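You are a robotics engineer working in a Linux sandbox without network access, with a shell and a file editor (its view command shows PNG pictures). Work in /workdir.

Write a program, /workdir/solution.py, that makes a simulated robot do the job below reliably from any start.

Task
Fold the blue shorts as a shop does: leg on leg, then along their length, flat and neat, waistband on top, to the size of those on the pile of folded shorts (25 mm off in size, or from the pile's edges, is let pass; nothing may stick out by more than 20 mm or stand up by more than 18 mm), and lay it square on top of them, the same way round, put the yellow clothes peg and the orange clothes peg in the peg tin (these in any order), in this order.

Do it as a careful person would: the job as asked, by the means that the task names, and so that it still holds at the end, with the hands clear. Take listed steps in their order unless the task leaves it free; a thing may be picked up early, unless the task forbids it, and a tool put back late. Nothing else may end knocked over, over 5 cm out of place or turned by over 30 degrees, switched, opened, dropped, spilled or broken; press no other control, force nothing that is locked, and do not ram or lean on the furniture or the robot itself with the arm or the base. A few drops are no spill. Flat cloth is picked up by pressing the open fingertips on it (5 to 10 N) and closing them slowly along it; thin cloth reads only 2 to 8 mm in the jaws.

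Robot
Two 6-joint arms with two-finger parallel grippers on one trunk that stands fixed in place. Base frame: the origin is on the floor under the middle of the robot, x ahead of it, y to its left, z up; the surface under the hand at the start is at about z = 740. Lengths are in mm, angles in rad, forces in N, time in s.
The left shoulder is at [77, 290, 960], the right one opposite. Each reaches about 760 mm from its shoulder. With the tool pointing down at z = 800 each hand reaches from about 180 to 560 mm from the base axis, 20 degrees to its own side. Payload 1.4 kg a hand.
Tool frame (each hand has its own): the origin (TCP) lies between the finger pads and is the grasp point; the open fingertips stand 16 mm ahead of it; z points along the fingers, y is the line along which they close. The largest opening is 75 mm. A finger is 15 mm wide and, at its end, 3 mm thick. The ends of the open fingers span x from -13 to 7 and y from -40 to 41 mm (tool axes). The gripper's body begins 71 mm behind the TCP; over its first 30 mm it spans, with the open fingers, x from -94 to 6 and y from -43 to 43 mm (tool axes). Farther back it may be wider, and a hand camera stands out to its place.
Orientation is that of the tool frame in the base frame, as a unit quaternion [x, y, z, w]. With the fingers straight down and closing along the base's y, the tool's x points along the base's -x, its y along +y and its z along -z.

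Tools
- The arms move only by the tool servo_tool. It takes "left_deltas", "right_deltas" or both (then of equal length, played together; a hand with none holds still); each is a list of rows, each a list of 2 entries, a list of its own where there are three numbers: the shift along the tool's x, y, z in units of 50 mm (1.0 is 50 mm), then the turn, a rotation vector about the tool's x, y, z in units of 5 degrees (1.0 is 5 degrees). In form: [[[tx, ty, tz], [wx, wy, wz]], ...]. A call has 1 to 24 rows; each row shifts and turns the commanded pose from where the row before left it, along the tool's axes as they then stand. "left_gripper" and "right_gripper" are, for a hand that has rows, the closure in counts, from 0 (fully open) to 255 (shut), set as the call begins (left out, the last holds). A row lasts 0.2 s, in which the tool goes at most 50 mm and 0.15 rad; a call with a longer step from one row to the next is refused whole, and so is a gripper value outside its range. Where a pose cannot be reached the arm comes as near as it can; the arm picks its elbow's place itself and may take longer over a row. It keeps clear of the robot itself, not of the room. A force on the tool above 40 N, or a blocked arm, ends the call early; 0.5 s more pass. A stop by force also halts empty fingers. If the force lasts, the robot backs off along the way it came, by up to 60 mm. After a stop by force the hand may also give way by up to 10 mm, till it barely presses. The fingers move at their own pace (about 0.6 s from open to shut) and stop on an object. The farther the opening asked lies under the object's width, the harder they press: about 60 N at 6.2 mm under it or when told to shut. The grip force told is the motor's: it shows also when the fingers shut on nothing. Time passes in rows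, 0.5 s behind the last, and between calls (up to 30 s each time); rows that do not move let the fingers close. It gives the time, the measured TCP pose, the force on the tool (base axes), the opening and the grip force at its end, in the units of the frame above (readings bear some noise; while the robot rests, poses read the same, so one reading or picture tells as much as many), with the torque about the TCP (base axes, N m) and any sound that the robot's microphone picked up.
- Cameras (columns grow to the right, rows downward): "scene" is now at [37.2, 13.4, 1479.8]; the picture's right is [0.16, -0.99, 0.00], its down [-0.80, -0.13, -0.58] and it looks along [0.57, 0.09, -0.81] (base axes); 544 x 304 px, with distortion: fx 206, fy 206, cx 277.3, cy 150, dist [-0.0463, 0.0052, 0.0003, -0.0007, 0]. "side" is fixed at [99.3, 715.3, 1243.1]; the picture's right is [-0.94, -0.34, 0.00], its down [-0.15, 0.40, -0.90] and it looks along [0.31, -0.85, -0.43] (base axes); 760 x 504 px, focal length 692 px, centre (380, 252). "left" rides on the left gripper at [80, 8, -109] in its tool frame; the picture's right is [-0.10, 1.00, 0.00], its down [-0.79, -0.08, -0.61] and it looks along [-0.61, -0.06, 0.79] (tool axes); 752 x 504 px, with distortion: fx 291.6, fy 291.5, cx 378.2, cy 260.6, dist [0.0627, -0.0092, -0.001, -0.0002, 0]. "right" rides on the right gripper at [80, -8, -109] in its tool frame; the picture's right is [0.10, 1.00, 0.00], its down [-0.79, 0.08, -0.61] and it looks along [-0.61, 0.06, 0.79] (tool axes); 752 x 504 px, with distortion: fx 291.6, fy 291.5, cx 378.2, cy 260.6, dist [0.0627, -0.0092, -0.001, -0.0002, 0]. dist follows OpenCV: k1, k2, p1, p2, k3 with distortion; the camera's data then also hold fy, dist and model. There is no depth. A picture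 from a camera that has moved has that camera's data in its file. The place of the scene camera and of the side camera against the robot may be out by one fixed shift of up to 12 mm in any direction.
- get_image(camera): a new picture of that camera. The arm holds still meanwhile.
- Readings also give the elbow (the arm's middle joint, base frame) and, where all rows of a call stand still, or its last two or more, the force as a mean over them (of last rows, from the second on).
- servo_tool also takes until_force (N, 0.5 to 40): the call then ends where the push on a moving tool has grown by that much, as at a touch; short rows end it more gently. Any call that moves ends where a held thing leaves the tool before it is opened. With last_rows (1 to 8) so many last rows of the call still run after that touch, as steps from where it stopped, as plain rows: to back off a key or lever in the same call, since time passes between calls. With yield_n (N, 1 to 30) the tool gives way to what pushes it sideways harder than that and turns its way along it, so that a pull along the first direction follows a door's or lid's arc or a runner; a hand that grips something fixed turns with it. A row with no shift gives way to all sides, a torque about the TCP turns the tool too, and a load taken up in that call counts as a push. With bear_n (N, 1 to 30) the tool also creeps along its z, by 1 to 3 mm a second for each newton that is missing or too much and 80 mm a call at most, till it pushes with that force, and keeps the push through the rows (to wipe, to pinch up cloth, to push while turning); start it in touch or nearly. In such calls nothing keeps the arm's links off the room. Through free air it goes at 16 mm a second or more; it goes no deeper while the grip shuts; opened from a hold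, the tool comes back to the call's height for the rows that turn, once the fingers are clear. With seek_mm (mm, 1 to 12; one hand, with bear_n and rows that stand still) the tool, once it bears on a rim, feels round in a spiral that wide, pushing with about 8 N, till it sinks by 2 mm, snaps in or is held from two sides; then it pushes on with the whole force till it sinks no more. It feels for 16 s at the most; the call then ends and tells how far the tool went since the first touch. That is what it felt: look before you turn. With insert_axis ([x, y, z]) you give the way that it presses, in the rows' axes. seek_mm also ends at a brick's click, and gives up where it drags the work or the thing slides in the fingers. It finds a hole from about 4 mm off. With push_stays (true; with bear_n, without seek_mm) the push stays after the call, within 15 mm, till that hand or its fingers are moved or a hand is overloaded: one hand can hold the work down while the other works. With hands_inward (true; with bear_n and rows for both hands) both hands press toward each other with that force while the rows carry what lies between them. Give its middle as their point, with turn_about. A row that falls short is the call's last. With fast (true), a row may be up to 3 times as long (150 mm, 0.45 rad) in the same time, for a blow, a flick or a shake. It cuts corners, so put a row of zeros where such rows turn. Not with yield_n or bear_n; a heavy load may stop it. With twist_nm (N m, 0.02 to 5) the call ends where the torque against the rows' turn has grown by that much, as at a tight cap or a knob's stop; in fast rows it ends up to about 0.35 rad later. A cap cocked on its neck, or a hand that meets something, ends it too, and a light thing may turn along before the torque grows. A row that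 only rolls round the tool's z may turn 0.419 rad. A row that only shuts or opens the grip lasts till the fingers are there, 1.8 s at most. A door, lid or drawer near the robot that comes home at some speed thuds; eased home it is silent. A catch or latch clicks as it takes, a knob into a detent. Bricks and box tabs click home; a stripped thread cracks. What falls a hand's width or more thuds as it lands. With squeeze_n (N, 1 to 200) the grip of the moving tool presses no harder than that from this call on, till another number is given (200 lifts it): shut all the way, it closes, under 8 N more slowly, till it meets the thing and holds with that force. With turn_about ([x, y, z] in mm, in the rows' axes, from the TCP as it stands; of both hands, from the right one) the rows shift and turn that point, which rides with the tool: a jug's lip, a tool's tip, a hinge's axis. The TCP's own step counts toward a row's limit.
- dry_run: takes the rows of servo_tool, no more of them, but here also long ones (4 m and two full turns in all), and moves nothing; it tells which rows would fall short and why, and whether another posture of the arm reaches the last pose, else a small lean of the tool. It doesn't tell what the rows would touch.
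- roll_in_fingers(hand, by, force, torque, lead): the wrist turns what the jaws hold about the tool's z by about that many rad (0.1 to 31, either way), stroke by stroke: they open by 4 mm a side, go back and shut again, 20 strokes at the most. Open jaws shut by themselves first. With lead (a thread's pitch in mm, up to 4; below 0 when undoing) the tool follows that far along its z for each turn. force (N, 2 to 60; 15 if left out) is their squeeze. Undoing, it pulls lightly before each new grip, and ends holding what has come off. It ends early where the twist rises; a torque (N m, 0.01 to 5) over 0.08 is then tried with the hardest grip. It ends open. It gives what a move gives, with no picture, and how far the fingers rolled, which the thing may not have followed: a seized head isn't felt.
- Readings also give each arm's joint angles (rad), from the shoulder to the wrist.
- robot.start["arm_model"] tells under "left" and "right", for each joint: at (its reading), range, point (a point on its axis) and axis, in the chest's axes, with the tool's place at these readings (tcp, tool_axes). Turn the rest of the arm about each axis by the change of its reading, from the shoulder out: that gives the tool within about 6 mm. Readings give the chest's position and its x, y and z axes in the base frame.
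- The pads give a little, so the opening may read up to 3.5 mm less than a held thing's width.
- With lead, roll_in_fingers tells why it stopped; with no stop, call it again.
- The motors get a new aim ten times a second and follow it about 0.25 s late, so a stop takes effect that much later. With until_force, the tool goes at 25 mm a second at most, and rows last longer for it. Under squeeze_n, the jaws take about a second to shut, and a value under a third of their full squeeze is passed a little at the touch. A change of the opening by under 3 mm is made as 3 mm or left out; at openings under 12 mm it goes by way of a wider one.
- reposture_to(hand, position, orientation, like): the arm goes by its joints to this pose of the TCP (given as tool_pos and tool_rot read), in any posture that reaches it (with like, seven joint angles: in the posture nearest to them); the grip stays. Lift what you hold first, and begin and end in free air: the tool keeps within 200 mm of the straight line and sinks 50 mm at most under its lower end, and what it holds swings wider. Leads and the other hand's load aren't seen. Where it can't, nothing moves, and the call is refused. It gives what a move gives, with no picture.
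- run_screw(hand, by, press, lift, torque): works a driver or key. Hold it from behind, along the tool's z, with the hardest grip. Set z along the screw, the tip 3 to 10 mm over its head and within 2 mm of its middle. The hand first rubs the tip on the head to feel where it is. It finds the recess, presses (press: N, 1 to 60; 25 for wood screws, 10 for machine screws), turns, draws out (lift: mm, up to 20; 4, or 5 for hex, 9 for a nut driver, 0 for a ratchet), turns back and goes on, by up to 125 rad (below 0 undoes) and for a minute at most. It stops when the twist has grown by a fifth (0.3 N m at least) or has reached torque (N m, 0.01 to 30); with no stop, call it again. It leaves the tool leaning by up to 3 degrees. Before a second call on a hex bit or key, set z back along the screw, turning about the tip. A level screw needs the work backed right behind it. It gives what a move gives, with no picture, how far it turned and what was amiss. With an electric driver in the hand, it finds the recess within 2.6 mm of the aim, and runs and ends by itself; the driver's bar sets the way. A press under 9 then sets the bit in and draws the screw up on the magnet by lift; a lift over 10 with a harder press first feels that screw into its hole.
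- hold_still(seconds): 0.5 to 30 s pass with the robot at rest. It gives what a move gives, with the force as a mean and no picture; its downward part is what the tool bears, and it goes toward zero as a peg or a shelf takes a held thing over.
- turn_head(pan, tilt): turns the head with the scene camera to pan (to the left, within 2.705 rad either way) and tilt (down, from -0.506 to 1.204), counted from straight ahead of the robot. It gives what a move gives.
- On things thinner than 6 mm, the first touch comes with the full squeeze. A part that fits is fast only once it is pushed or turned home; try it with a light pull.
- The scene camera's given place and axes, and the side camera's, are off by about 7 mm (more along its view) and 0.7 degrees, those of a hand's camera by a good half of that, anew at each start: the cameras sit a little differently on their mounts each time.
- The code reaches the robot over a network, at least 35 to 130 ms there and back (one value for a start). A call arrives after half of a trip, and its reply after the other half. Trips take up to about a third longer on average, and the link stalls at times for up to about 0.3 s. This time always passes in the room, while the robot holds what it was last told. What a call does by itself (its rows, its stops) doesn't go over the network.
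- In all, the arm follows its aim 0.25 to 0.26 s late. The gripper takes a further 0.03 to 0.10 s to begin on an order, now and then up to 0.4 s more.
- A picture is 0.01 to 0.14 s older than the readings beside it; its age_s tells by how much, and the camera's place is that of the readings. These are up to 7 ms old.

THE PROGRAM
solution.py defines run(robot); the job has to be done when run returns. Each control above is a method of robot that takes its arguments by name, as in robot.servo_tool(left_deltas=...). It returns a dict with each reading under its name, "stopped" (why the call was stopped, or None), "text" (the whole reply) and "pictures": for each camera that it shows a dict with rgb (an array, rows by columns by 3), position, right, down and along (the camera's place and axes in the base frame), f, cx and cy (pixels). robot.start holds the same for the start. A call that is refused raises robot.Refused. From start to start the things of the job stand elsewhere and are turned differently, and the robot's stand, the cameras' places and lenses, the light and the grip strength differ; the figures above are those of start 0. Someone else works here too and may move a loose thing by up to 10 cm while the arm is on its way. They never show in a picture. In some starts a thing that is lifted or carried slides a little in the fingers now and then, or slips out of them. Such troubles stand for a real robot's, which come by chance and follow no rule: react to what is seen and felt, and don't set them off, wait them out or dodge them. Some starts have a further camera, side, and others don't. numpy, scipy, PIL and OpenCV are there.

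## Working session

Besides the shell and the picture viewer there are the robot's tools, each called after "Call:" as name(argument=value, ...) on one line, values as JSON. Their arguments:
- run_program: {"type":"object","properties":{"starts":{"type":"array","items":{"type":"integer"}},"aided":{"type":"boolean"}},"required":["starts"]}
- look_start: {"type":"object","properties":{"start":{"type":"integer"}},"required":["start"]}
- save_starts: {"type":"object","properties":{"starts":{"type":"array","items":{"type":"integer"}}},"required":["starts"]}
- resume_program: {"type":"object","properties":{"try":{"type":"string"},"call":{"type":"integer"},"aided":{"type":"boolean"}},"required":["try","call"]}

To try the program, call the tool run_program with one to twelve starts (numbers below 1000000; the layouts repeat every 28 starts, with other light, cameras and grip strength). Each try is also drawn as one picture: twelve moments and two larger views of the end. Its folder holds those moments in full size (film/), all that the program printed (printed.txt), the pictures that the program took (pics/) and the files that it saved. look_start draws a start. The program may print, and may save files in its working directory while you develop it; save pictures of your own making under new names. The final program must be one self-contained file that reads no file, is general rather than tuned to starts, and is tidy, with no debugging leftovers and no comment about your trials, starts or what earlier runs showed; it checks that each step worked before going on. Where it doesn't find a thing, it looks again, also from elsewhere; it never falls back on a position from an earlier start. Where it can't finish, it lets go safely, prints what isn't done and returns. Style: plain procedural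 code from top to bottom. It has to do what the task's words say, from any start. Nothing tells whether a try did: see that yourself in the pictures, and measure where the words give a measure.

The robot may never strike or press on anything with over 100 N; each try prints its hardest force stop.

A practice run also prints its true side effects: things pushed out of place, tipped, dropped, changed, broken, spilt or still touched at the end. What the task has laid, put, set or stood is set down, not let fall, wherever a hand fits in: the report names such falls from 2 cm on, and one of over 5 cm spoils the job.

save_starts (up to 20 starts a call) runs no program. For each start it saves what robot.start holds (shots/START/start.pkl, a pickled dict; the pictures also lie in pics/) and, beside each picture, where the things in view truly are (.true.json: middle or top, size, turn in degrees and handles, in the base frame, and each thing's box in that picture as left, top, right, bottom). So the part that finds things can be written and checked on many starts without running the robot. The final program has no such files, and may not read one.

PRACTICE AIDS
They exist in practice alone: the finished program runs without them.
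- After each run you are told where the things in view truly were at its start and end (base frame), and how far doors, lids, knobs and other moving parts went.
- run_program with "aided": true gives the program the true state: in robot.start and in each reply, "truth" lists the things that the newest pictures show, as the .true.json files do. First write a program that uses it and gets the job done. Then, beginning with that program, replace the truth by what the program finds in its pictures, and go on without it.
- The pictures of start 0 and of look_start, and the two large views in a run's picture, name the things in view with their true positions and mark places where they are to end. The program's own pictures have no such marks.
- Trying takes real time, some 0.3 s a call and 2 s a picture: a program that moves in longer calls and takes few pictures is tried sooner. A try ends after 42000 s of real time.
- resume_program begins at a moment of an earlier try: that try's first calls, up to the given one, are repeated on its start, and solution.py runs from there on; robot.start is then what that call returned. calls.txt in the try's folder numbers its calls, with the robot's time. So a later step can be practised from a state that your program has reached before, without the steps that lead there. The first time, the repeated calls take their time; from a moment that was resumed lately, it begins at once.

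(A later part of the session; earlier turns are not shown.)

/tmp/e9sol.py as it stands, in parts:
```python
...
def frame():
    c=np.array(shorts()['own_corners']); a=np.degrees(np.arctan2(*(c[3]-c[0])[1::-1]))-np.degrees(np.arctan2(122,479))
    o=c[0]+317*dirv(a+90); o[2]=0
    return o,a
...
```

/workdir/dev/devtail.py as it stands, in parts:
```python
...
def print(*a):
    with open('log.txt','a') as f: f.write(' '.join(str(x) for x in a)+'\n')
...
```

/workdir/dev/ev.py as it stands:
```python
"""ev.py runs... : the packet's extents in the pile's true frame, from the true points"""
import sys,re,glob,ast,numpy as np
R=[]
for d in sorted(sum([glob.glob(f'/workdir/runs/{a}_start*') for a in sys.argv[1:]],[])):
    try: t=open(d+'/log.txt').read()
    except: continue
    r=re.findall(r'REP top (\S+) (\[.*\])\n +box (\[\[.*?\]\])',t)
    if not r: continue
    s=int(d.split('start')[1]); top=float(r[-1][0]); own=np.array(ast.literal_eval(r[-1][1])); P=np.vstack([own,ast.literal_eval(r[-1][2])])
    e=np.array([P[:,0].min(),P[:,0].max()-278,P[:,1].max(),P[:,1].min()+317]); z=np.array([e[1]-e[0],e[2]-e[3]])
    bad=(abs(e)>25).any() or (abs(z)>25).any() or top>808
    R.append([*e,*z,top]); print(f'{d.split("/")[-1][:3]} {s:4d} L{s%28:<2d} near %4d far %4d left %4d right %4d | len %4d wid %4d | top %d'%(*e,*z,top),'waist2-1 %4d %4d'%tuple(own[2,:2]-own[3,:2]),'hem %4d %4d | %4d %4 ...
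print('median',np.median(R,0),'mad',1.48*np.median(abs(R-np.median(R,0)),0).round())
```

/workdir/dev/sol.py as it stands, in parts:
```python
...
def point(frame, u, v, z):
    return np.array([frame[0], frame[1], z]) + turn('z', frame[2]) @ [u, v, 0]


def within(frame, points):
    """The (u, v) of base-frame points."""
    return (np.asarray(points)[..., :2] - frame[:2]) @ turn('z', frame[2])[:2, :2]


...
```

Call:
run_program(starts=[729,731,732,733,734,735,739,740,741,744,745,746])

```text
start 729: the program ran to its end; ended at 187 s after 148 calls; force stops 0; side effects: none; picture: runs/060_start729/film.png
truly, at the start (base frame, mm): blue shorts middle [503.0, 310.0, 743.0], its own corners (two of the hem, then the upper outer ends) [[265.0, -7.0, 746.0], [265.0, 627.0, 746.0], [745.0, 508.0, 747.0], [744.0, 115.0, 750.0]], the middle of its top edge [745.0, 310.0, 743.0], 100% lying open; yellow clothes peg middle [370.0, -46.0, 748.0], turned -35.0 degrees; peg tin top [327.0, -240.0, 744.0], turned -105.0 degrees; orange clothes peg middle [353.0, -119.0, 748.0], turned -5.0 degrees; peg tin middle [327.0, -240.0, 765.0], turned -105.0 degrees; red stopper middle [393.0, -395.0, 785.0], turned -90.0 degrees; green stopper middle [445.0, -395.0, 785.0], turned -90.0 degrees; folded red shorts middle [599.0, -162.0, 764.0], turned -91.0 degrees; folded beige shorts middle [593.0, -157.0, 748.0], turned -93.0 degrees; mustard lid middle [506.0, -395.0, 774.0], turned -90.0 degrees
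truly, at the end (base frame, mm): blue shorts middle [583.0, -142.0, 782.0], its own corners (two of the hem, then the upper outer ends) [[660.0, -326.0, 770.0], [655.0, -291.0, 773.0], [709.0, -199.0, 790.0], [729.0, -219.0, 782.0]], the middle of its top edge [731.0, -24.0, 781.0], 31% lying open; yellow clothes peg middle [325.0, -225.0, 753.0], turned 6.0 degrees; peg tin top [328.0, -238.0, 744.0], turned -106.0 degrees; orange clothes peg middle [332.0, -253.0, 752.0], turned 10.0 degrees; mustard pot middle [385.0, -505.0, 762.0], turned -90.0 degrees; red stopper middle [393.0, -395.0, 785.0], turned -90.0 degrees; blue liner middle [385.0, -585.0, 767.0], turned -90.0 degrees; green stopper middle [445.0, -395.0, 785.0], turned -90.0 degrees; mustard lid middle [506.0, -395.0, 774.0], turned -90.0 degrees; peg tin middle [328.0, -238.0, 765.0], turned -106.0 degrees; gallery plate middle [525.0, -532.0, 748.0], turned -90.0 degrees; cruet post middle [565.0, -395.0, 806.0], turned -90.0 degrees; cruet base middle [500.0, -740.0, 768.0], turned -90.0 degrees
Laid out: waistband at 280 (least 276), left edge at -2.
On the pile: waistband at 266 (least 266), left edge at -12.
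Done: the blue shorts folded square on the pile
Done: the orange peg in the tin
Done: the yellow peg in the tin

start 731: the program ran to its end; ended at 185 s after 154 calls; force stops 0; side effects: none; picture: runs/060_start731/film.png
truly, at the start (base frame, mm): blue shorts middle [503.0, 210.0, 743.0], its own corners (two of the hem, then the upper outer ends) [[265.0, -107.0, 746.0], [265.0, 527.0, 746.0], [745.0, 408.0, 747.0], [744.0, 15.0, 750.0]], the middle of its top edge [745.0, 210.0, 743.0], 100% lying open; yellow clothes peg middle [245.0, -189.0, 748.0], turned 70.0 degrees; peg tin top [403.0, -329.0, 744.0], turned -86.0 degrees; orange clothes peg middle [386.0, -197.0, 748.0], turned 7.0 degrees; peg tin middle [403.0, -329.0, 765.0], turned -86.0 degrees; red stopper middle [393.0, -495.0, 785.0], turned -90.0 degrees; green stopper middle [445.0, -495.0, 785.0], turned -90.0 degrees; folded red shorts middle [640.0, -256.0, 764.0], turned -87.0 degrees; folded beige shorts middle [633.0, -250.0, 748.0], turned -90.0 degrees; mustard lid middle [506.0, -495.0, 774.0], turned -90.0 degrees; cruet post middle [565.0, -495.0, 806.0], turned -90.0 degrees; mustard pot middle [385.0, -605.0, 762.0], turned -90.0 degrees
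truly, at the end (base frame, mm): blue shorts middle [616.0, -237.0, 781.0], its own corners (two of the hem, then the upper outer ends) [[699.0, -409.0, 784.0], [686.0, -407.0, 776.0], [757.0, -297.0, 789.0], [774.0, -281.0, 778.0]], the middle of its top edge [760.0, -109.0, 797.0], 31% lying open; yellow clothes peg middle [400.0, -309.0, 753.0], turned 9.0 degrees; peg tin top [404.0, -326.0, 744.0], turned -87.0 degrees; orange clothes peg middle [410.0, -338.0, 752.0], turned 21.0 degrees; red stopper middle [393.0, -495.0, 785.0], turned -90.0 degrees; green stopper middle [445.0, -495.0, 785.0], turned -90.0 degrees; mustard pot middle [385.0, -605.0, 762.0], turned -90.0 degrees; blue liner middle [385.0, -685.0, 767.0], turned -90.0 degrees; peg tin middle [404.0, -326.0, 765.0], turned -87.0 degrees; mustard lid middle [506.0, -495.0, 774.0], turned -90.0 degrees; cruet post middle [565.0, -495.0, 806.0], turned -90.0 degrees; gallery plate middle [525.0, -632.0, 748.0], turned -90.0 degrees
Laid out: waistband at 280 (least 278), left edge at -6.
On the pile: waistband at 268 (least 266), left edge at -6.
Done: the blue shorts folded square on the pile
Done: the orange peg in the tin
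Done: the yellow peg in the tin

start 732: the program ran to its end; ended at 175 s after 139 calls; force stops 0; side effects: none; picture: runs/060_start732/film.png
truly, at the start (base frame, mm): blue shorts middle [453.0, 210.0, 743.0], its own corners (two of the hem, then the upper outer ends) [[215.0, -107.0, 746.0], [215.0, 527.0, 746.0], [695.0, 408.0, 747.0], [694.0, 15.0, 750.0]], the middle of its top edge [695.0, 210.0, 743.0], 100% lying open; yellow clothes peg middle [272.0, -158.0, 748.0], turned 1.0 degrees; peg tin top [261.0, -343.0, 744.0], turned -100.0 degrees; orange clothes peg middle [240.0, -222.0, 748.0], turned -7.0 degrees; peg tin middle [261.0, -343.0, 765.0], turned -100.0 degrees; folded red shorts middle [507.0, -280.0, 764.0], turned -92.0 degrees; folded beige shorts middle [501.0, -274.0, 748.0], turned -94.0 degrees; red stopper middle [343.0, -495.0, 785.0], turned -90.0 degrees; green stopper middle [395.0, -495.0, 785.0], turned -90.0 degrees; mustard lid middle [456.0, -495.0, 774.0], turned -90.0 degrees; cruet post middle [515.0, -495.0, 806.0], turned -90.0 degrees; mustard pot middle [335.0, -605.0, 762.0], turned -90.0 degrees
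truly, at the end (base frame, mm): blue shorts middle [486.0, -256.0, 781.0], its own corners (two of the hem, then the upper outer ends) [[556.0, -440.0, 771.0], [539.0, -402.0, 774.0], [627.0, -314.0, 793.0], [625.0, -309.0, 774.0]], the middle of its top edge [636.0, -128.0, 776.0], 32% lying open; yellow clothes peg middle [252.0, -334.0, 752.0], turned 0.0 degrees; peg tin top [257.0, -343.0, 744.0], turned -101.0 degrees; orange clothes peg middle [255.0, -365.0, 752.0], turned 0.0 degrees; red stopper middle [343.0, -495.0, 785.0], turned -90.0 degrees; green stopper middle [395.0, -495.0, 785.0], turned -90.0 degrees; mustard pot middle [335.0, -605.0, 762.0], turned -90.0 degrees; peg tin middle [257.0, -343.0, 765.0], turned -101.0 degrees; blue liner middle [335.0, -685.0, 767.0], turned -90.0 degrees; mustard lid middle [456.0, -495.0, 774.0], turned -90.0 degrees; cruet post middle [515.0, -495.0, 806.0], turned -90.0 degrees; gallery plate middle [475.0, -632.0, 748.0], turned -90.0 degrees
Move cut short: out of reach
Laid out: waistband at 270 (least 268), left edge at 5.
On the pile: waistband at 266 (least 262), left edge at 4.
Done: the blue shorts folded square on the pile
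Done: the orange peg in the tin
Done: the yellow peg in the tin

start 733: the program ran to its end; ended at 177 s after 142 calls; force stops 0; side effects: none; picture: runs/060_start733/film.png
truly, at the start (base frame, mm): blue shorts middle [503.0, 260.0, 743.0], its own corners (two of the hem, then the upper outer ends) [[265.0, -57.0, 746.0], [265.0, 577.0, 746.0], [745.0, 458.0, 747.0], [744.0, 65.0, 750.0]], the middle of its top edge [745.0, 260.0, 743.0], 100% lying open; yellow clothes peg middle [318.0, -84.0, 748.0], turned 16.0 degrees; peg tin top [367.0, -267.0, 744.0], turned -98.0 degrees; orange clothes peg middle [300.0, -142.0, 748.0], turned 10.0 degrees; peg tin middle [367.0, -267.0, 765.0], turned -98.0 degrees; red stopper middle [393.0, -445.0, 785.0], turned -90.0 degrees; green stopper middle [445.0, -445.0, 785.0], turned -90.0 degrees; folded red shorts middle [618.0, -214.0, 764.0], turned -84.0 degrees; folded beige shorts middle [612.0, -209.0, 748.0], turned -87.0 degrees; mustard lid middle [506.0, -445.0, 774.0], turned -90.0 degrees; cruet post middle [565.0, -445.0, 806.0], turned -90.0 degrees; mustard pot middle [385.0, -555.0, 762.0], turned -90.0 degrees
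truly, at the end (base frame, mm): blue shorts middle [590.0, -195.0, 781.0], its own corners (two of the hem, then the upper outer ends) [[681.0, -362.0, 785.0], [672.0, -360.0, 775.0], [735.0, -243.0, 793.0], [752.0, -230.0, 778.0]], the middle of its top edge [728.0, -58.0, 795.0], 31% lying open; yellow clothes peg middle [369.0, -253.0, 752.0], turned 4.0 degrees; peg tin top [370.0, -264.0, 744.0], turned -95.0 degrees; orange clothes peg middle [371.0, -286.0, 752.0], turned 7.0 degrees; red stopper middle [393.0, -445.0, 785.0], turned -90.0 degrees; mustard pot middle [385.0, -555.0, 762.0], turned -90.0 degrees; blue liner middle [385.0, -635.0, 767.0], turned -90.0 degrees; green stopper middle [445.0, -445.0, 785.0], turned -90.0 degrees; mustard lid middle [506.0, -445.0, 774.0], turned -90.0 degrees; peg tin middle [370.0, -264.0, 765.0], turned -95.0 degrees; cruet post middle [565.0, -445.0, 806.0], turned -90.0 degrees; gallery plate middle [525.0, -582.0, 748.0], turned -90.0 degrees
Laid out: waistband at 280 (least 276), left edge at 2.
On the pile: waistband at 268 (least 264), left edge at -2.
Done: the blue shorts folded square on the pile
Done: the orange peg in the tin
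Done: the yellow peg in the tin

start 734: the program ran to its end; ended at 176 s after 139 calls; force stops 0; side effects: none; picture: runs/060_start734/film.png
truly, at the start (base frame, mm): blue shorts middle [553.0, 210.0, 743.0], its own corners (two of the hem, then the upper outer ends) [[315.0, -107.0, 746.0], [315.0, 527.0, 746.0], [795.0, 408.0, 747.0], [794.0, 15.0, 750.0]], the middle of its top edge [795.0, 210.0, 743.0], 100% lying open; yellow clothes peg middle [296.0, -163.0, 748.0], turned 95.0 degrees; peg tin top [358.0, -329.0, 744.0], turned -77.0 degrees; orange clothes peg middle [389.0, -164.0, 748.0], turned 31.0 degrees; peg tin middle [358.0, -329.0, 765.0], turned -77.0 degrees; folded red shorts middle [622.0, -274.0, 764.0], turned -87.0 degrees; red stopper middle [443.0, -495.0, 785.0], turned -90.0 degrees; folded beige shorts middle [615.0, -268.0, 748.0], turned -90.0 degrees; green stopper middle [495.0, -495.0, 785.0], turned -90.0 degrees; mustard lid middle [556.0, -495.0, 774.0], turned -90.0 degrees; cruet post middle [615.0, -495.0, 806.0], turned -90.0 degrees
truly, at the end (base frame, mm): blue shorts middle [604.0, -256.0, 781.0], its own corners (two of the hem, then the upper outer ends) [[716.0, -404.0, 781.0], [689.0, -424.0, 774.0], [743.0, -314.0, 791.0], [752.0, -306.0, 779.0]], the middle of its top edge [739.0, -127.0, 795.0], 31% lying open; yellow clothes peg middle [358.0, -311.0, 753.0], turned -177.0 degrees; peg tin top [358.0, -329.0, 744.0], turned -76.0 degrees; orange clothes peg middle [358.0, -336.0, 752.0], turned 2.0 degrees; red stopper middle [443.0, -495.0, 785.0], turned -90.0 degrees; mustard pot middle [435.0, -605.0, 762.0], turned -90.0 degrees; peg tin middle [358.0, -329.0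, 765.0], turned -76.0 degrees; green stopper middle [495.0, -495.0, 785.0], turned -90.0 degrees; blue liner middle [435.0, -685.0, 767.0], turned -90.0 degrees; mustard lid middle [556.0, -495.0, 774.0], turned -90.0 degrees; cruet post middle [615.0, -495.0, 806.0], turned -90.0 degrees
Laid out: waistband at 272 (least 270), left edge at -14.
On the pile: waistband at 264 (least 260), left edge at -12.
Done: the blue shorts folded square on the pile
Done: the orange peg in the tin
Done: the yellow peg in the tin

start 735: the program ran to its end; ended at 169 s after 140 calls; force stops 0; side effects: none; picture: runs/060_start735/film.png
truly, at the start (base frame, mm): blue shorts middle [503.0, 210.0, 743.0], its own corners (two of the hem, then the upper outer ends) [[265.0, -107.0, 746.0], [265.0, 527.0, 746.0], [745.0, 408.0, 747.0], [744.0, 15.0, 750.0]], the middle of its top edge [745.0, 210.0, 743.0], 100% lying open; yellow clothes peg middle [345.0, -135.0, 748.0], turned -162.0 degrees; peg tin top [363.0, -318.0, 744.0], turned -57.0 degrees; orange clothes peg middle [349.0, -202.0, 748.0], turned -13.0 degrees; peg tin middle [363.0, -318.0, 765.0], turned -57.0 degrees; folded red shorts middle [614.0, -254.0, 764.0], turned -85.0 degrees; folded beige shorts middle [607.0, -249.0, 748.0], turned -87.0 degrees; red stopper middle [393.0, -495.0, 785.0], turned -90.0 degrees; green stopper middle [445.0, -495.0, 785.0], turned -90.0 degrees; mustard lid middle [506.0, -495.0, 774.0], turned -90.0 degrees; cruet post middle [565.0, -495.0, 806.0], turned -90.0 degrees; mustard pot middle [385.0, -605.0, 762.0], turned -90.0 degrees
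truly, at the end (base frame, mm): blue shorts middle [593.0, -241.0, 781.0], its own corners (two of the hem, then the upper outer ends) [[677.0, -417.0, 783.0], [667.0, -419.0, 774.0], [739.0, -279.0, 790.0], [754.0, -279.0, 779.0]], the middle of its top edge [725.0, -91.0, 786.0], 32% lying open; yellow clothes peg middle [367.0, -309.0, 753.0], turned 179.0 degrees; peg tin top [362.0, -319.0, 744.0], turned -58.0 degrees; orange clothes peg middle [366.0, -327.0, 752.0], turned -5.0 degrees; red stopper middle [393.0, -495.0, 785.0], turned -90.0 degrees; mustard pot middle [385.0, -605.0, 762.0], turned -90.0 degrees; green stopper middle [445.0, -495.0, 785.0], turned -90.0 degrees; blue liner middle [385.0, -685.0, 767.0], turned -90.0 degrees; peg tin middle [362.0, -319.0, 765.0], turned -58.0 degrees; mustard lid middle [506.0, -495.0, 774.0], turned -90.0 degrees; cruet post middle [565.0, -495.0, 806.0], turned -90.0 degrees; gallery plate middle [525.0, -632.0, 748.0], turned -90.0 degrees
Laid out: waistband at 288 (least 284), left edge at 6.
On the pile: waistband at 272 (least 266), left edge at -2.
Done: the blue shorts folded square on the pile
Done: the orange peg in the tin
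Done: the yellow peg in the tin

start 739: the program ran to its end; ended at 181 s after 144 calls; force stops 0; side effects: none; picture: runs/060_start739/film.png
truly, at the start (base frame, mm): blue shorts middle [553.0, 160.0, 743.0], its own corners (two of the hem, then the upper outer ends) [[315.0, -157.0, 746.0], [315.0, 477.0, 746.0], [795.0, 358.0, 747.0], [794.0, -35.0, 750.0]], the middle of its top edge [795.0, 160.0, 743.0], 100% lying open; yellow clothes peg middle [382.0, -192.0, 748.0], turned -15.0 degrees; peg tin top [405.0, -388.0, 744.0], turned -102.0 degrees; orange clothes peg middle [402.0, -269.0, 748.0], turned 25.0 degrees; peg tin middle [405.0, -388.0, 765.0], turned -102.0 degrees; red stopper middle [443.0, -545.0, 785.0], turned -90.0 degrees; folded red shorts middle [659.0, -338.0, 764.0], turned -93.0 degrees; green stopper middle [495.0, -545.0, 785.0], turned -90.0 degrees; folded beige shorts middle [653.0, -332.0, 748.0], turned -95.0 degrees; mustard lid middle [556.0, -545.0, 774.0], turned -90.0 degrees; cruet post middle [615.0, -545.0, 806.0], turned -90.0 degrees; mustard pot middle [435.0, -655.0, 762.0], turned -90.0 degrees
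truly, at the end (base frame, mm): blue shorts middle [638.0, -321.0, 781.0], its own corners (two of the hem, then the upper outer ends) [[703.0, -498.0, 789.0], [693.0, -483.0, 774.0], [775.0, -393.0, 786.0], [791.0, -373.0, 778.0]], the middle of its top edge [792.0, -202.0, 792.0], 31% lying open; yellow clothes peg middle [393.0, -373.0, 752.0], turned 17.0 degrees; peg tin top [399.0, -385.0, 744.0], turned -101.0 degrees; orange clothes peg middle [401.0, -400.0, 752.0], turned 12.0 degrees; red stopper middle [443.0, -545.0, 785.0], turned -90.0 degrees; peg tin middle [399.0, -385.0, 765.0], turned -101.0 degrees; green stopper middle [495.0, -545.0, 785.0], turned -90.0 degrees; mustard pot middle [435.0, -655.0, 762.0], turned -90.0 degrees; blue liner middle [435.0, -735.0, 767.0], turned -90.0 degrees; mustard lid middle [556.0, -545.0, 774.0], turned -90.0 degrees; cruet post middle [615.0, -545.0, 806.0], turned -90.0 degrees
Laid out: waistband at 280 (least 276), left edge at -4.
On the pile: waistband at 264 (least 260), left edge at -4.
Done: the blue shorts folded square on the pile
Done: the orange peg in the tin
Done: the yellow peg in the tin

start 740: the program ran to its end; ended at 161 s after 137 calls; force stops 0; side effects: none; picture: runs/060_start740/film.png
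truly, at the start (base frame, mm): blue shorts middle [553.0, 210.0, 743.0], its own corners (two of the hem, then the upper outer ends) [[315.0, -107.0, 746.0], [315.0, 527.0, 746.0], [795.0, 408.0, 747.0], [794.0, 15.0, 750.0]], the middle of its top edge [795.0, 210.0, 743.0], 100% lying open; yellow clothes peg middle [371.0, -149.0, 748.0], turned 10.0 degrees; peg tin top [377.0, -335.0, 744.0], turned -98.0 degrees; orange clothes peg middle [354.0, -221.0, 748.0], turned -1.0 degrees; peg tin middle [377.0, -335.0, 765.0], turned -98.0 degrees; folded red shorts middle [598.0, -293.0, 764.0], turned -87.0 degrees; folded beige shorts middle [592.0, -288.0, 748.0], turned -90.0 degrees; red stopper middle [443.0, -495.0, 785.0], turned -90.0 degrees
truly, at the end (base frame, mm): blue shorts middle [570.0, -273.0, 781.0], its own corners (two of the hem, then the upper outer ends) [[650.0, -446.0, 782.0], [623.0, -457.0, 769.0], [724.0, -307.0, 791.0], [735.0, -314.0, 780.0]], the middle of its top edge [711.0, -125.0, 787.0], 32% lying open; yellow clothes peg middle [374.0, -319.0, 753.0], turned 12.0 degrees; peg tin top [377.0, -335.0, 744.0], turned -98.0 degrees; orange clothes peg middle [375.0, -349.0, 752.0], turned 4.0 degrees; red stopper middle [443.0, -495.0, 785.0], turned -90.0 degrees; mustard pot middle [435.0, -605.0, 762.0], turned -90.0 degrees; peg tin middle [377.0, -335.0, 765.0], turned -98.0 degrees; green stopper middle [495.0, -495.0, 785.0], turned -90.0 degrees; blue liner middle [435.0, -685.0, 767.0], turned -90.0 degrees; mustard lid middle [556.0, -495.0, 774.0], turned -90.0 degrees
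Laid out: waistband at 280 (least 276), left edge at 11.
On the pile: waistband at 266 (least 260), left edge at 6.
Done: the blue shorts folded square on the pile
Done: the orange peg in the tin
Done: the yellow peg in the tin

start 741: the program ran to its end; ended at 163 s after 141 calls; force stops 0; side effects: none; picture: runs/060_start741/film.png
truly, at the start (base frame, mm): blue shorts middle [503.0, 260.0, 743.0], its own corners (two of the hem, then the upper outer ends) [[265.0, -57.0, 746.0], [265.0, 577.0, 746.0], [745.0, 458.0, 747.0], [744.0, 65.0, 750.0]], the middle of its top edge [745.0, 260.0, 743.0], 100% lying open; yellow clothes peg middle [308.0, -74.0, 748.0], turned -1.0 degrees; peg tin top [340.0, -263.0, 744.0], turned -88.0 degrees; orange clothes peg middle [308.0, -130.0, 748.0], turned 4.0 degrees; peg tin middle [340.0, -263.0, 765.0], turned -88.0 degrees; folded red shorts middle [565.0, -228.0, 764.0], turned -86.0 degrees; folded beige shorts middle [558.0, -222.0, 748.0], turned -88.0 degrees; red stopper middle [393.0, -445.0, 785.0], turned -90.0 degrees; green stopper middle [445.0, -445.0, 785.0], turned -90.0 degrees; mustard lid middle [506.0, -445.0, 774.0], turned -90.0 degrees; cruet post middle [565.0, -445.0, 806.0], turned -90.0 degrees
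truly, at the end (base frame, mm): blue shorts middle [539.0, -203.0, 781.0], its own corners (two of the hem, then the upper outer ends) [[640.0, -366.0, 782.0], [635.0, -357.0, 776.0], [680.0, -254.0, 793.0], [696.0, -245.0, 781.0]], the middle of its top edge [674.0, -66.0, 794.0], 31% lying open; yellow clothes peg middle [340.0, -245.0, 752.0], turned -8.0 degrees; peg tin top [340.0, -263.0, 744.0], turned -88.0 degrees; orange clothes peg middle [340.0, -281.0, 752.0], turned 4.0 degrees; red stopper middle [393.0, -445.0, 785.0], turned -90.0 degrees; mustard pot middle [385.0, -555.0, 762.0], turned -90.0 degrees; blue liner middle [385.0, -635.0, 767.0], turned -90.0 degrees; green stopper middle [445.0, -445.0, 785.0], turned -90.0 degrees; mustard lid middle [506.0, -445.0, 774.0], turned -90.0 degrees; peg tin middle [340.0, -263.0, 765.0], turned -88.0 degrees; cruet post middle [565.0, -445.0, 806.0], turned -90.0 degrees; gallery plate middle [525.0, -582.0, 748.0], turned -90.0 degrees
Laid out: waistband at 276 (least 274), left edge at -4.
On the pile: waistband at 264 (least 260), left edge at 0.
Done: the blue shorts folded square on the pile
Done: the orange peg in the tin
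Done: the yellow peg in the tin

start 744: the program ran to its end; ended at 169 s after 141 calls; force stops 0; side effects: none; picture: runs/060_start744/film.png
truly, at the start (base frame, mm): blue shorts middle [553.0, 210.0, 743.0], its own corners (two of the hem, then the upper outer ends) [[315.0, -107.0, 746.0], [315.0, 527.0, 746.0], [795.0, 408.0, 747.0], [794.0, 15.0, 750.0]], the middle of its top edge [795.0, 210.0, 743.0], 100% lying open; yellow clothes peg middle [346.0, -133.0, 748.0], turned -8.0 degrees; peg tin top [423.0, -335.0, 744.0], turned -122.0 degrees; orange clothes peg middle [451.0, -217.0, 748.0], turned 26.0 degrees; peg tin middle [423.0, -335.0, 765.0], turned -122.0 degrees; red stopper middle [443.0, -495.0, 785.0], turned -90.0 degrees; green stopper middle [495.0, -495.0, 785.0], turned -90.0 degrees
truly, at the end (base frame, mm): blue shorts middle [660.0, -235.0, 781.0], its own corners (two of the hem, then the upper outer ends) [[754.0, -403.0, 773.0], [711.0, -418.0, 774.0], [790.0, -300.0, 789.0], [809.0, -298.0, 780.0]], the middle of its top edge [805.0, -112.0, 793.0], 31% lying open; yellow clothes peg middle [405.0, -321.0, 753.0], turned -1.0 degrees; peg tin top [401.0, -336.0, 744.0], turned -124.0 degrees; orange clothes peg middle [404.0, -346.0, 752.0], turned -2.0 degrees; red stopper middle [443.0, -495.0, 785.0], turned -90.0 degrees; mustard pot middle [435.0, -605.0, 762.0], turned -90.0 degrees; peg tin middle [401.0, -336.0, 765.0], turned -124.0 degrees; green stopper middle [495.0, -495.0, 785.0], turned -90.0 degrees; blue liner middle [435.0, -685.0, 767.0], turned -90.0 degrees; mustard lid middle [556.0, -495.0, 774.0], turned -90.0 degrees; cruet post middle [615.0, -495.0, 806.0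], turned -90.0 degrees
Laid out: waistband at 286 (least 278), left edge at 12.
On the pile: waistband at 274 (least 268), left edge at 4.
Done: the blue shorts folded square on the pile
Done: the orange peg in the tin
Done: the yellow peg in the tin

start 745: the program ran to its end; ended at 174 s after 153 calls; force stops 0; side effects: none; picture: runs/060_start745/film.png
truly, at the start (base frame, mm): blue shorts middle [503.0, 210.0, 743.0], its own corners (two of the hem, then the upper outer ends) [[265.0, -107.0, 746.0], [265.0, 527.0, 746.0], [745.0, 408.0, 747.0], [744.0, 15.0, 750.0]], the middle of its top edge [745.0, 210.0, 743.0], 100% lying open; yellow clothes peg middle [293.0, -154.0, 748.0], turned 13.0 degrees; peg tin top [338.0, -357.0, 744.0], turned -105.0 degrees; orange clothes peg middle [361.0, -244.0, 748.0], turned -18.0 degrees; peg tin middle [338.0, -357.0, 765.0], turned -105.0 degrees; red stopper middle [393.0, -495.0, 785.0], turned -90.0 degrees; green stopper middle [445.0, -495.0, 785.0], turned -90.0 degrees; folded red shorts middle [622.0, -278.0, 764.0], turned -87.0 degrees; folded beige shorts middle [616.0, -273.0, 748.0], turned -90.0 degrees
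truly, at the end (base frame, mm): blue shorts middle [599.0, -260.0, 781.0], its own corners (two of the hem, then the upper outer ends) [[690.0, -431.0, 781.0], [678.0, -433.0, 778.0], [739.0, -311.0, 787.0], [761.0, -294.0, 779.0]], the middle of its top edge [734.0, -122.0, 795.0], 31% lying open; yellow clothes peg middle [341.0, -341.0, 753.0], turned -10.0 degrees; peg tin top [338.0, -357.0, 744.0], turned -105.0 degrees; orange clothes peg middle [340.0, -366.0, 752.0], turned -8.0 degrees; red stopper middle [393.0, -495.0, 785.0], turned -90.0 degrees; mustard pot middle [385.0, -605.0, 762.0], turned -90.0 degrees; green stopper middle [445.0, -495.0, 785.0], turned -90.0 degrees; peg tin middle [338.0, -357.0, 765.0], turned -105.0 degrees; blue liner middle [385.0, -685.0, 767.0], turned -90.0 degrees; mustard lid middle [506.0, -495.0, 774.0], turned -90.0 degrees; cruet post middle [565.0, -495.0, 806.0], turned -90.0 degrees; gallery plate middle [525.0, -632.0, 748.0], turned -90.0 degrees
Laid out: waistband at 284 (least 280), left edge at 6.
On the pile: waistband at 268 (least 262), left edge at 0.
Done: the blue shorts folded square on the pile
Done: the orange peg in the tin
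Done: the yellow peg in the tin

start 746: the program ran to its end; ended at 173 s after 142 calls; force stops 0; side effects: none; picture: runs/060_start746/film.png
truly, at the start (base frame, mm): blue shorts middle [503.0, 210.0, 743.0], its own corners (two of the hem, then the upper outer ends) [[265.0, -107.0, 746.0], [265.0, 527.0, 746.0], [745.0, 408.0, 747.0], [744.0, 15.0, 750.0]], the middle of its top edge [745.0, 210.0, 743.0], 100% lying open; yellow clothes peg middle [399.0, -128.0, 748.0], turned 13.0 degrees; peg tin top [381.0, -323.0, 744.0], turned -57.0 degrees; orange clothes peg middle [285.0, -215.0, 748.0], turned -9.0 degrees; peg tin middle [381.0, -323.0, 765.0], turned -57.0 degrees; folded red shorts middle [621.0, -246.0, 764.0], turned -87.0 degrees; folded beige shorts middle [615.0, -241.0, 748.0], turned -90.0 degrees; red stopper middle [393.0, -495.0, 785.0], turned -90.0 degrees; green stopper middle [445.0, -495.0, 785.0], turned -90.0 degrees; mustard lid middle [506.0, -495.0, 774.0], turned -90.0 degrees; cruet post middle [565.0, -495.0, 806.0], turned -90.0 degrees
truly, at the end (base frame, mm): blue shorts middle [601.0, -223.0, 781.0], its own corners (two of the hem, then the upper outer ends) [[684.0, -387.0, 791.0], [673.0, -399.0, 777.0], [750.0, -276.0, 782.0], [764.0, -249.0, 779.0]], the middle of its top edge [739.0, -85.0, 793.0], 32% lying open; yellow clothes peg middle [379.0, -310.0, 753.0], turned 9.0 degrees; peg tin top [384.0, -324.0, 744.0], turned -57.0 degrees; orange clothes peg middle [382.0, -341.0, 752.0], turned 9.0 degrees; red stopper middle [393.0, -495.0, 785.0], turned -90.0 degrees; mustard pot middle [385.0, -605.0, 762.0], turned -90.0 degrees; green stopper middle [445.0,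 -495.0, 785.0], turned -90.0 degrees; blue liner middle [385.0, -685.0, 767.0], turned -90.0 degrees; peg tin middle [384.0, -324.0, 765.0], turned -57.0 degrees; mustard lid middle [506.0, -495.0, 774.0], turned -90.0 degrees; cruet post middle [565.0, -495.0, 806.0], turned -90.0 degrees; gallery plate middle [525.0, -632.0, 748.0], turned -90.0 degrees
Laid out: waistband at 280 (least 272), left edge at 12.
On the pile: waistband at 272 (least 266), left edge at 6.
Done: the blue shorts folded square on the pile
Done: the orange peg in the tin
Done: the yellow peg in the tin
```

```bash
cd /workdir/runs; ls 060_start729 060_start729/film; cat 060_start729/printed.txt; tail -3 060_start729/calls.txt; cat ../dev/top.py; cat ../dev/devtail.py
```

```text
060_start729:
calls.txt
film
film.png
pics
printed.txt
solution.py

060_start729/film:
00_0s.png
01_9s.png
02_26s.png
03_54s.png
04_68s.png
05_86s.png
06_105s.png
07_118s.png
08_119s.png
09_150s.png
10_151s.png
11_187s.png
Laid out: waistband at 280 (least 276), left edge at -2.
On the pile: waistband at 266 (least 266), left edge at -12.
Done: the blue shorts folded square on the pile
Done: the orange peg in the tin
Done: the yellow peg in the tin
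146 184.4 s get_image
147 185.3 s servo_tool
148 187.1 s servo_tool
"""top.py out run which cols res starts... : top views in the true pile frame of the scene pictures; which = 'last', or 'm' (each measure while holding)"""
import sys,glob,re,numpy as np,cv2,cam,sol as S
def info(run,s):
    t=open(f'/workdir/runs/{run}_start{s}/log.txt').read()
    m=re.findall(r'^pile \[(.*?)\] true',t,re.M); pile=np.array(m[0].split(),float)
    m=re.search(r'scene err \[(.*?)\]',t); err=np.array(m.group(1).split(),float)
    return pile,err,t
def view(f,pile,err,res=1.0,z=790,area=(-80,380,-400,80)):
    p=cam.loadpic(f); p['position']=p['position']+err; p['axes']=np.array([p['right'],p['down'],p['along']]); p['rgb']=p['rgb'].astype(np.float32)
    im=np.nan_to_num(S.top_view(p,z,area,res,pile)[0])[::-1,::-1].clip(0,255).astype(np.uint8).copy()
    pts=np.array([((area[3]-v)/res,(area[1]-u)/res) for u,v in S.PILE]).round().astype(np.int32)
    for a in pts: cv2.circle(im,tuple(map(int,a)),2,(255,255,0),-1)
    return im
def tile(out,ims,cols):
    while len(ims)%cols: ims.append(np.zeros_like(ims[0]))
    cam.save(out,np.vstack([np.hstack(ims[i:i+cols]) for i in range(0,len(ims),cols)]))
def scenes(run,s): return sorted(glob.glob(f'/workdir/runs/{run}_start{s}/pics/*_scene.png'))
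if __name__=='__main__':
    out,run,which,cols,res=sys.argv[1:6]; ims=[]
    for s in sys.argv[6:]:
        pile,err,t=info(run,s); fs=scenes(run,s)
        if which=='last': fs=fs[-1:]
        else: fs=[fs[int(k)] for k in which.split(',')]
        for f in fs:
            im=view(f,pile,err,float(res)); cv2.putText(im,s+' '+f.split('/')[-1][:3],(4,16),0,0.6,(255,255,0),2); ims.append(im)
    tile(out,ims,int(cols))


# ---- development logging
import traceback,re
np.set_printoptions(precision=1,suppress=True,linewidth=200)
def print(*a):
    with open('log.txt','a') as f: f.write(' '.join(str(x) for x in a)+'\n')
def _st(tag,hands=HANDS):
    r=state['reading']
    print(tag,'t=%.0f'%r['time_s'],*[f"| {h[0]} {fingertips(h).round().astype(int)} d={(read(h)[0]-state['aim'][h][0]).round().astype(int)} Fz={r[h+'_wrist_force'][2]:.0f} w={opening(h)}" for h in hands])
def _truth(name='blue shorts'):
    return next((t for t in state.get('truth') or [] if t['name']==name and 'centre' in t),None)
def look(camera):
    r=state['robot'].get_image(camera=camera); state['truth']=r.get('truth')
    for t in r.get('truth') or []:
        if t['name']=='folded red shorts' and 'centre' in t: state['tpile']=np.array([*point((*t['centre'][:2],t['yaw']+90),-139,158,0)[:2],t['yaw']+90])
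    return corrected(r['pictures'][camera],camera)
def _rep(tag,frame=None,full=False):
    t=_truth()
    if t is None: return
    c=np.array(t['own_corners']+[t['neck']]); f=state.get('tpile') if frame is None else frame
    if f is not None: print('   ',tag,'top',t['top_z'],np.c_[within(f,c),c[:,2]].round().astype(int).tolist())
    if f is not None and full:
        c=np.array(t['corners']+[t['centre']]); print('        box',np.c_[within(f,c),c[:,2]].round().astype(int).tolist(),t.get('lies_open'),{k:v for k,v in t.items() if k not in ('name','centre','corners','top_z','own_corners','neck','box','lies_open')})
def _wrap(name,after):
    f=globals()[name]
    def g(*a,**k):
        r=f(*a,**k); after(r,*a); return r
    globals()[name]=g
_wrap('locate_hand',lambda r,h,*a:print('  locate',h,'red' if a[1]==PILE_EDGE_Z else 'blue',r,state['hand error'][h][0].round(),Rotation.from_matrix(state['hand error'][h][1]).as_rotvec(degrees=True),[len(v[-1]) for v in a[0]]))
_wrap('align_hand_camera',lambda r,h:print('  mount',state['camera error'][h]))
_wrap('survey_flat_shorts',lambda r:(print('flat',r),_rep('true',np.zeros(3))))
_wrap('press',lambda r,p,*a:(_st('press',list(p)),[look(h) for h in p if PRESSPICS]))
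_wrap('smooth_hem',lambda r,f:_st('smoothed',[LEFT]))
_wrap('pinch',lambda r,h:_st('pinch',h))
_wrap('find_halved_shorts',lambda r,p:(print('halved',r and r[0],'scene err',state['camera error']['scene']),_rep('true',np.zeros(3))))
_wrap('find_pile',lambda r,p:print('pile',r and r[0],'true',state.get('tpile')))
_wrap('lift_halved_shorts',lambda r,p:(_st('hang'),print('  grips',np.array(list(state['grips'].values())))))
_wrap('allow_for_sag',lambda r,p,a:_st('sag'))
_wrap('blue_over_pile',lambda r,p:_rep('REP',full=True))
_wrap('peg_ahead',lambda r,*a:print('  peg ahead %.0f'%r[0],'w',opening(RIGHT)))
_wrap('pick_up_peg',lambda r,c,p:_st(f'pick {c} {p} {r}',[RIGHT]))
_wrap('set_peg_in_tin',lambda r,c,t,*a:print('  set',r,t,*[np.array((_truth(n) or {}).get('centre',[0])) for n in (c+' clothes peg','peg tin')]))
_wrap('lower_peg',lambda r,z:print('  lower miss',r,'Fz',state['reading']['right_wrist_force'][2]))
def _over(r,g):
    if RIGHT not in g or min(p[2] for p in g.values())<790: return print('  down to',*[(g[h]-fingertips(h)).round() for h in g],'d',*[(read(h)[0]-state['aim'][h][0]).round() for h in g])
    look(RIGHT); T={t['name']:np.array(t['centre']) for t in state['truth'] or [] if 'centre' in t}
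    print('  over',[(n[:6],(c-T['peg tin']).round()) for n,c in T.items() if 'clothes' in n and c[2]>785 and 'peg tin' in T])
_wrap('come_down_to',_over)
_follow=follow
def follow(*a,**k):
    t0=state['reading']['time_s']; r=_follow(*a,**k); x=state['reading']['text']
    if 'out of reach' in x: print('   !!',[l[:200] for l in x.split('\n') if 'out of reach' in l],[np.round(apart(state['aim'][h],read(h)),2).tolist() for h in HANDS])
    elif max(apart(state['aim'][h],read(h))[0] for h in a[0])>55: print('   ??',[np.round(apart(state['aim'][h],read(h)),2).tolist() for h in HANDS],[l[:160] for l in x.split('\n') if not re.match(r'(time_s|left_|right_|chest|head|left joints|right joints)',l)][:3])
    return r
_wrap('set_fingers',lambda r,h,w:_st('release',h) if w==22 else None)
class _Dry:
    def __init__(s,r): s.r=r
    def __getattr__(s,n): return getattr(s.r,n)
    def dry_run(s,**k):
        r=s.r.dry_run(**k); print('   dry',r['text'][:200]); return r
    def reposture_to(s,**k):
        print('   REPOSTURE',k['hand'],np.round(apart(state['aim'][k['hand']],read(k['hand'])),2)); return s.r.reposture_to(**k)
_run=run
def run(robot):
    try: _run(_Dry(robot)); _st('end',[])
    except Exception: print(traceback.format_exc())
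PRESSPICS=False
```

View /workdir/runs/060_start729/film.png

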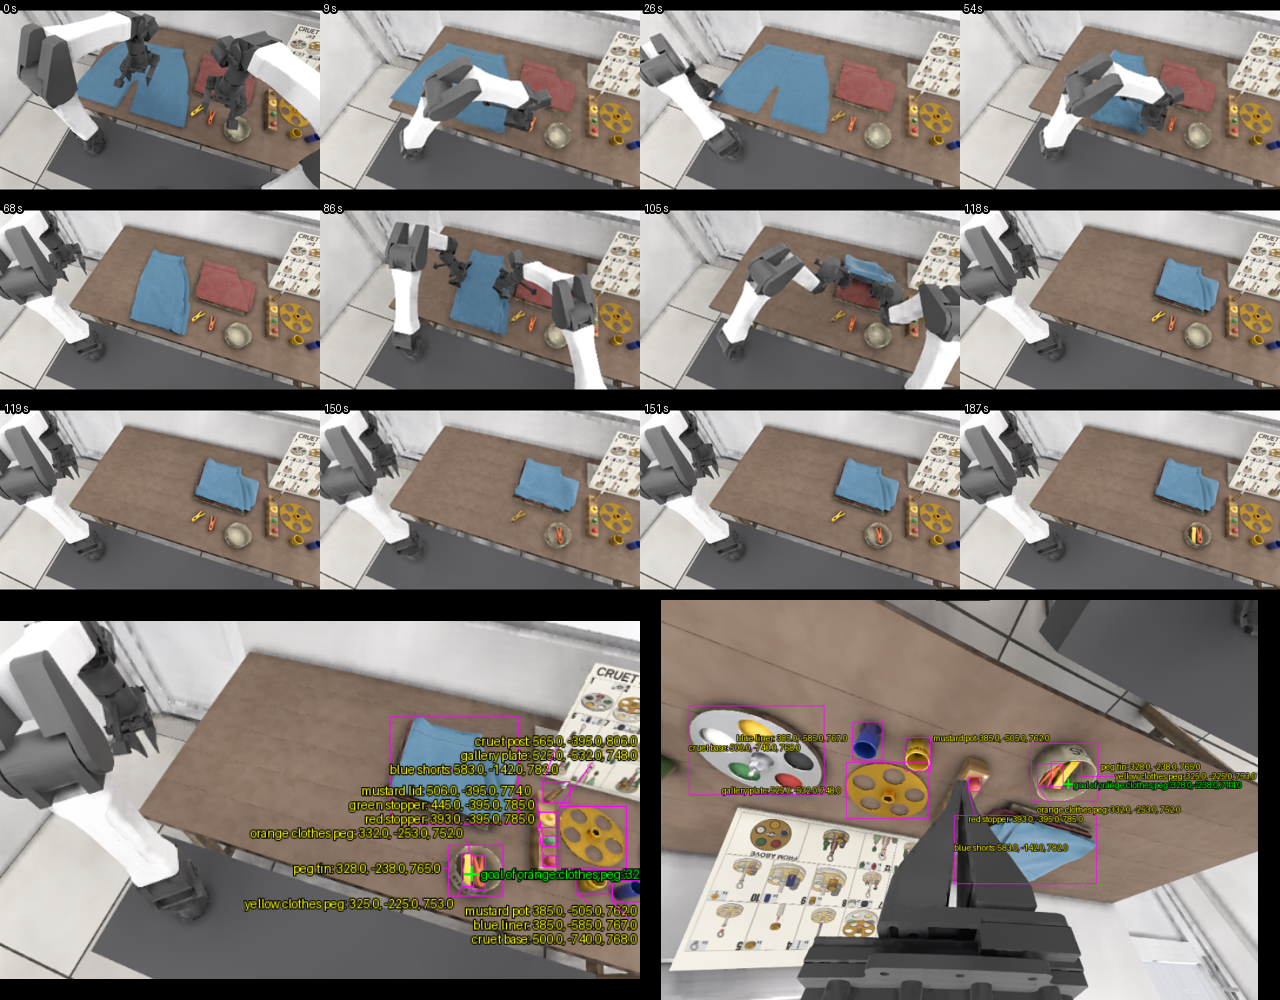

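```bash
cd /workdir/dev; grep -h "^pile" ../runs/*_start$((16+28*0))/log.txt ../runs/0[45]*_start*/log.txt 2>/dev/null | head -0
for d in ../runs/0[45]*_start*; do s=${d##*start}; if [ $((s%28)) = 16 ]; then grep -h "^pile" $d/log.txt 2>/dev/null| head -1; fi; done
cat > un.py <<'E'
"""un.py file : true end points in the true pile frame. Lines: start pilex piley yaw | mid(3) c1(3) c2(3) c3(3) c4(3) neck(3)"""
import sys,numpy as np,sol as S
for l in open(sys.argv[1]):
    a=np.array(l.replace(',',' ').replace('[',' ').replace(']',' ').split(),float)
    if not len(a): continue
    s,(x,y,yaw),P=int(a[0]),a[1:4],a[4:].reshape(-1,3)
    f=np.array([*S.point((x,y,yaw+90),-139,158,0)[:2],yaw+90]); w=np.c_[S.within(f,P),P[:,2]].round().astype(int)
    print(s,'L%-2d'%(s%28),'mid',w[0],'hem',w[1],w[2],'waist',w[3],w[4],'neck',w[5])
E
cat > u060.txt <<'E'
729 599 -162 -91  583 -142 782  660 -326 770 655 -291 773 709 -199 790 729 -219 782 731 -24 781
731 640 -256 -87  616 -237 781  699 -409 784 686 -407 776 757 -297 789 774 -281 778 760 -109 797
732 507 -280 -92  486 -256 781 556 -440 771 539 -402 774 627 -314 793 625 -309 774 636 -128 776
733 618 -214 -84  590 -195 781 681 -362 785 672 -360 775 735 -243 793 752 -230 778 728 -58 795
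734 622 -274 -87  604 -256 781 716 -404 781 689 -424 774 743 -314 791 752 -306 779 739 -127 795
735 614 -254 -85  593 -241 781 677 -417 783 667 -419 774 739 -279 790 754 -279 779 725 -91 786
739 659 -338 -93  638 -321 781 703 -498 789 693 -483 774 775 -393 786 791 -373 778 792 -202 792
740 598 -293 -87  570 -273 781 650 -446 782 623 -457 769 724 -307 791 735 -314 780 711 -125 787
741 565 -228 -86  539 -203 781 640 -366 782 635 -357 776 680 -254 793 696 -245 781 674 -66 794
745 622 -278 -87  599 -260 781 690 -431 781 678 -433 778 739 -311 787 761 -294 779 734 -122 795
746 621 -246 -87  601 -223 781 684 -387 791 673 -399 777 750 -276 782 764 -249 779 739 -85 793
E
python un.py u060.txt; python ev.py 059; cat cam.py; ls ../runs/060_start729/pics
```

```text
pile [543.4 -98.4  -2.3] true [538.5 -97.9  -3. ]
pile [539.9 -94.5  -3.5] true [538.5 -97.9  -3. ]
pile [ 538.3 -101.3   -2.3] true [538.5 -97.9  -3. ]
729 L1  mid [ 123 -138  782] hem [ 203 -321  770] [ 197 -286  773] waist [ 250 -193  790] [ 270 -213  782] neck [269 -18 781]
731 L3  mid [ 116 -138  781] hem [ 190 -314  784] [ 177 -311  776] waist [ 254 -205  789] [ 272 -190  778] neck [267 -17 797]
732 L4  mid [ 117 -135  781] hem [ 194 -316  771] [ 175 -279  774] waist [ 260 -188  793] [ 258 -183  774] neck [263  -2 776]
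733 L5  mid [ 113 -136  781] hem [ 186 -312  785] [ 177 -309  775] waist [ 252 -199  793] [ 271 -188  778] neck [265 -14 795]
734 L6  mid [ 122 -139  781] hem [ 226 -293  781] [ 198 -311  774] waist [ 258 -204  791] [ 267 -197  779] neck [264 -17 795]
735 L7  mid [ 119 -143  781] hem [ 188 -326  783] [ 177 -327  774] waist [ 261 -194  790] [ 276 -195  779] neck [264  -5 786]
739 L11 mid [ 117 -142  781] hem [ 191 -315  789] [ 181 -301  774] waist [ 258 -207  786] [ 273 -186  778] neck [265 -15 792]
740 L12 mid [ 112 -137  781] hem [ 183 -314  782] [ 155 -323  769] waist [ 264 -179  791] [ 275 -186  780] neck [261   4 787]
741 L13 mid [ 115 -131  781] hem [ 204 -301  782] [ 200 -292  776] waist [ 252 -192  793] [ 268 -184  781] neck [259  -4 794]
745 L17 mid [ 117 -139  781] hem [ 199 -314  781] [ 187 -316  778] waist [ 254 -197  787] [ 277 -181  779] neck [259  -8 795]
746 L18 mid [ 120 -134  781] hem [ 195 -302  791] [ 183 -314  777] waist [ 266 -195  782] [ 282 -168  779] neck [265  -3 793]
059  700 L0  near    0 far    1 left   -5 right   10 | len    1 wid  -15 | top 799 waist2-1  -20  -14 hem  205 -307 |  200 -304 n=1 
059  702 L2  near   -3 far    4 left    4 right    2 | len    7 wid    2 | top 804 waist2-1  -19  -18 hem  203 -315 |  172 -275 n=1 
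059  708 L8  near   -1 far   -3 left    2 right   -2 | len   -2 wid    4 | top 806 waist2-1   -3  -23 hem  202 -319 |  196 -319 n=1 
059  709 L9  near   11 far    4 left   10 right    2 | len   -7 wid    8 | top 802 waist2-1  -12    7 hem  224 -315 |  215 -301 n=1 
059  710 L10 near    0 far   -7 left    5 right   12 | len   -7 wid   -7 | top 805 waist2-1   -7   18 hem  195 -305 |  168 -280 n=1 
059  714 L14 near  -12 far    0 left    3 right   -9 | len   12 wid   12 | top 800 waist2-1  -12    9 hem  183 -326 |  170 -324 n=1 
059  715 L15 near   -4 far   -3 left   11 right   -1 | len    1 wid   12 | top 804 waist2-1  -15  -19 hem  203 -318 |  189 -296 n=1 
059  719 L19 near   -7 far   -6 left    0 right   -7 | len    1 wid    7 | top 802 waist2-1   -8   13 hem  185 -324 |  175 -315 n=1 
059  720 L20 near   -8 far   -3 left   -2 right    1 | len    5 wid   -3 | top 800 waist2-1  -18  -12 hem  194 -316 |  188 -312 n=1 
059  721 L21 near   -9 far   -3 left   -4 right   -4 | len    6 wid    0 | top 800 waist2-1  -11   -8 hem  195 -316 |  180 -321 n=1 
059  724 L24 near  -10 far    0 left    4 right   -6 | len   10 wid   10 | top 801 waist2-1  -20  -12 hem  192 -323 |  181 -323 n=1 
059  727 L27 near   -9 far   -6 left    6 right   -8 | len    3 wid   14 | top 800 waist2-1  -14    1 hem  192 -325 |  184 -316 n=1 
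median [ -5.5  -3.    3.5  -1.5   2.    5.5 801.5] mad [5.92 4.44 4.44 5.92 5.92 8.88 2.96]
import numpy as np, cv2, pickle, json, glob
def project(p, P):
    P=np.asarray(P,float); d=P-np.asarray(p['position'])
    x=d@np.asarray(p['right']); y=d@np.asarray(p['down']); z=d@np.asarray(p['along'])
    zz=np.where(z>1,z,np.nan)
    x=x/zz; y=y/zz
    if 'dist' in p:
        k1,k2,p1,p2,k3=p['dist']; r2=x*x+y*y
        g=1+k1*r2+k2*r2*r2+k3*r2**3
        g=np.where(r2<3.2,g,np.nan)
        x,y=x*g+2*p1*x*y+p2*(r2+2*x*x), y*g+p1*(r2+2*y*y)+2*p2*x*y
    return np.stack([p['f']*x+p['cx'], p.get('fy',p['f'])*y+p['cy']],-1)
def ortho(p, z=742, x0=100,x1=950,y0=-600,y1=750,res=1.0):
    X,Y=np.meshgrid(np.arange(x1,x0,-res),np.arange(y1,y0,-res),indexing='ij')
    uv=project(p,np.stack([X,Y,np.full_like(X,z)],-1)).astype(np.float32)
    uv=np.nan_to_num(uv,nan=-10)
    return cv2.remap(p['rgb'],uv[...,0],uv[...,1],cv2.INTER_CUBIC)
def grid(im,x0=100,x1=950,y0=-600,y1=750,res=1.0,step=100):
    im=im.copy()
    for x in range(int(np.ceil(x0/step)*step),int(x1),step):
        r=int((x1-x)/res); cv2.line(im,(0,r),(12,r),(255,255,0),1); cv2.putText(im,str(x),(14,r+4),0,0.4,(255,255,0),1)
        for y in range(int(np.ceil(y0/step)*step),int(y1),step):
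            c=int((y1-y)/res); cv2.drawMarker(im,(c,r),(255,255,0),cv2.MARKER_CROSS,5,1)
    for y in range(int(np.ceil(y0/step)*step),int(y1),step):
        c=int((y1-y)/res); cv2.putText(im,str(y),(c-12,12),0,0.4,(255,255,0),1)
    return im
def load(i): return pickle.load(open(f'/workdir/shots/{i}/start.pkl','rb'))
def truth(i):
    T={}
    for f in glob.glob(f'/workdir/shots/{i}/pics/*.true.json'):
        for t in json.load(open(f))['things']:
            if 'centre' in t: T[t['name']]=t
    return T
def save(name,rgb): cv2.imwrite(f'/workdir/view/{name}.png',cv2.cvtColor(rgb,cv2.COLOR_RGB2BGR))
def loadpic(path):
    p=json.load(open(path[:-4]+'.json')); p['rgb']=cv2.cvtColor(cv2.imread(path),cv2.COLOR_BGR2RGB)
    for k in ('position','right','down','along'): p[k]=np.array(p[k])
    return p
000_left.json
000_left.png
000_right.json
000_right.png
000_scene.json
000_scene.png
000_side.json
000_side.png
003_scene.json
003_scene.png
004_scene.json
004_scene.png
005_scene.json
005_scene.png
008_left.json
008_left.png
013_left.json
013_left.png
018_left.json
018_left.png
057_scene.json
057_scene.png
058_scene.json
058_scene.png
061_left.json
061_left.png
062_right.json
062_right.png
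066_left.json
066_left.png
067_right.json
067_right.png
071_left.json
071_left.png
072_right.json
072_right.png
087_scene.json
087_scene.png
095_scene.json
095_scene.png
104_scene.json
104_scene.png
105_scene.json
105_scene.png
106_scene.json
106_scene.png
107_scene.json
107_scene.png
108_scene.json
108_scene.png
111_right.json
111_right.png
113_right.json
113_right.png
119_right.json
119_right.png
124_right.json
124_right.png
133_right.json
133_right.png
137_scene.json
137_scene.png
138_scene.json
138_scene.png
139_scene.json
139_scene.png
142_right.json
142_right.png
144_right.json
144_right.png
150_right.json
150_right.png
156_right.json
156_right.png
161_right.json
161_right.png
170_right.json
170_right.png
```

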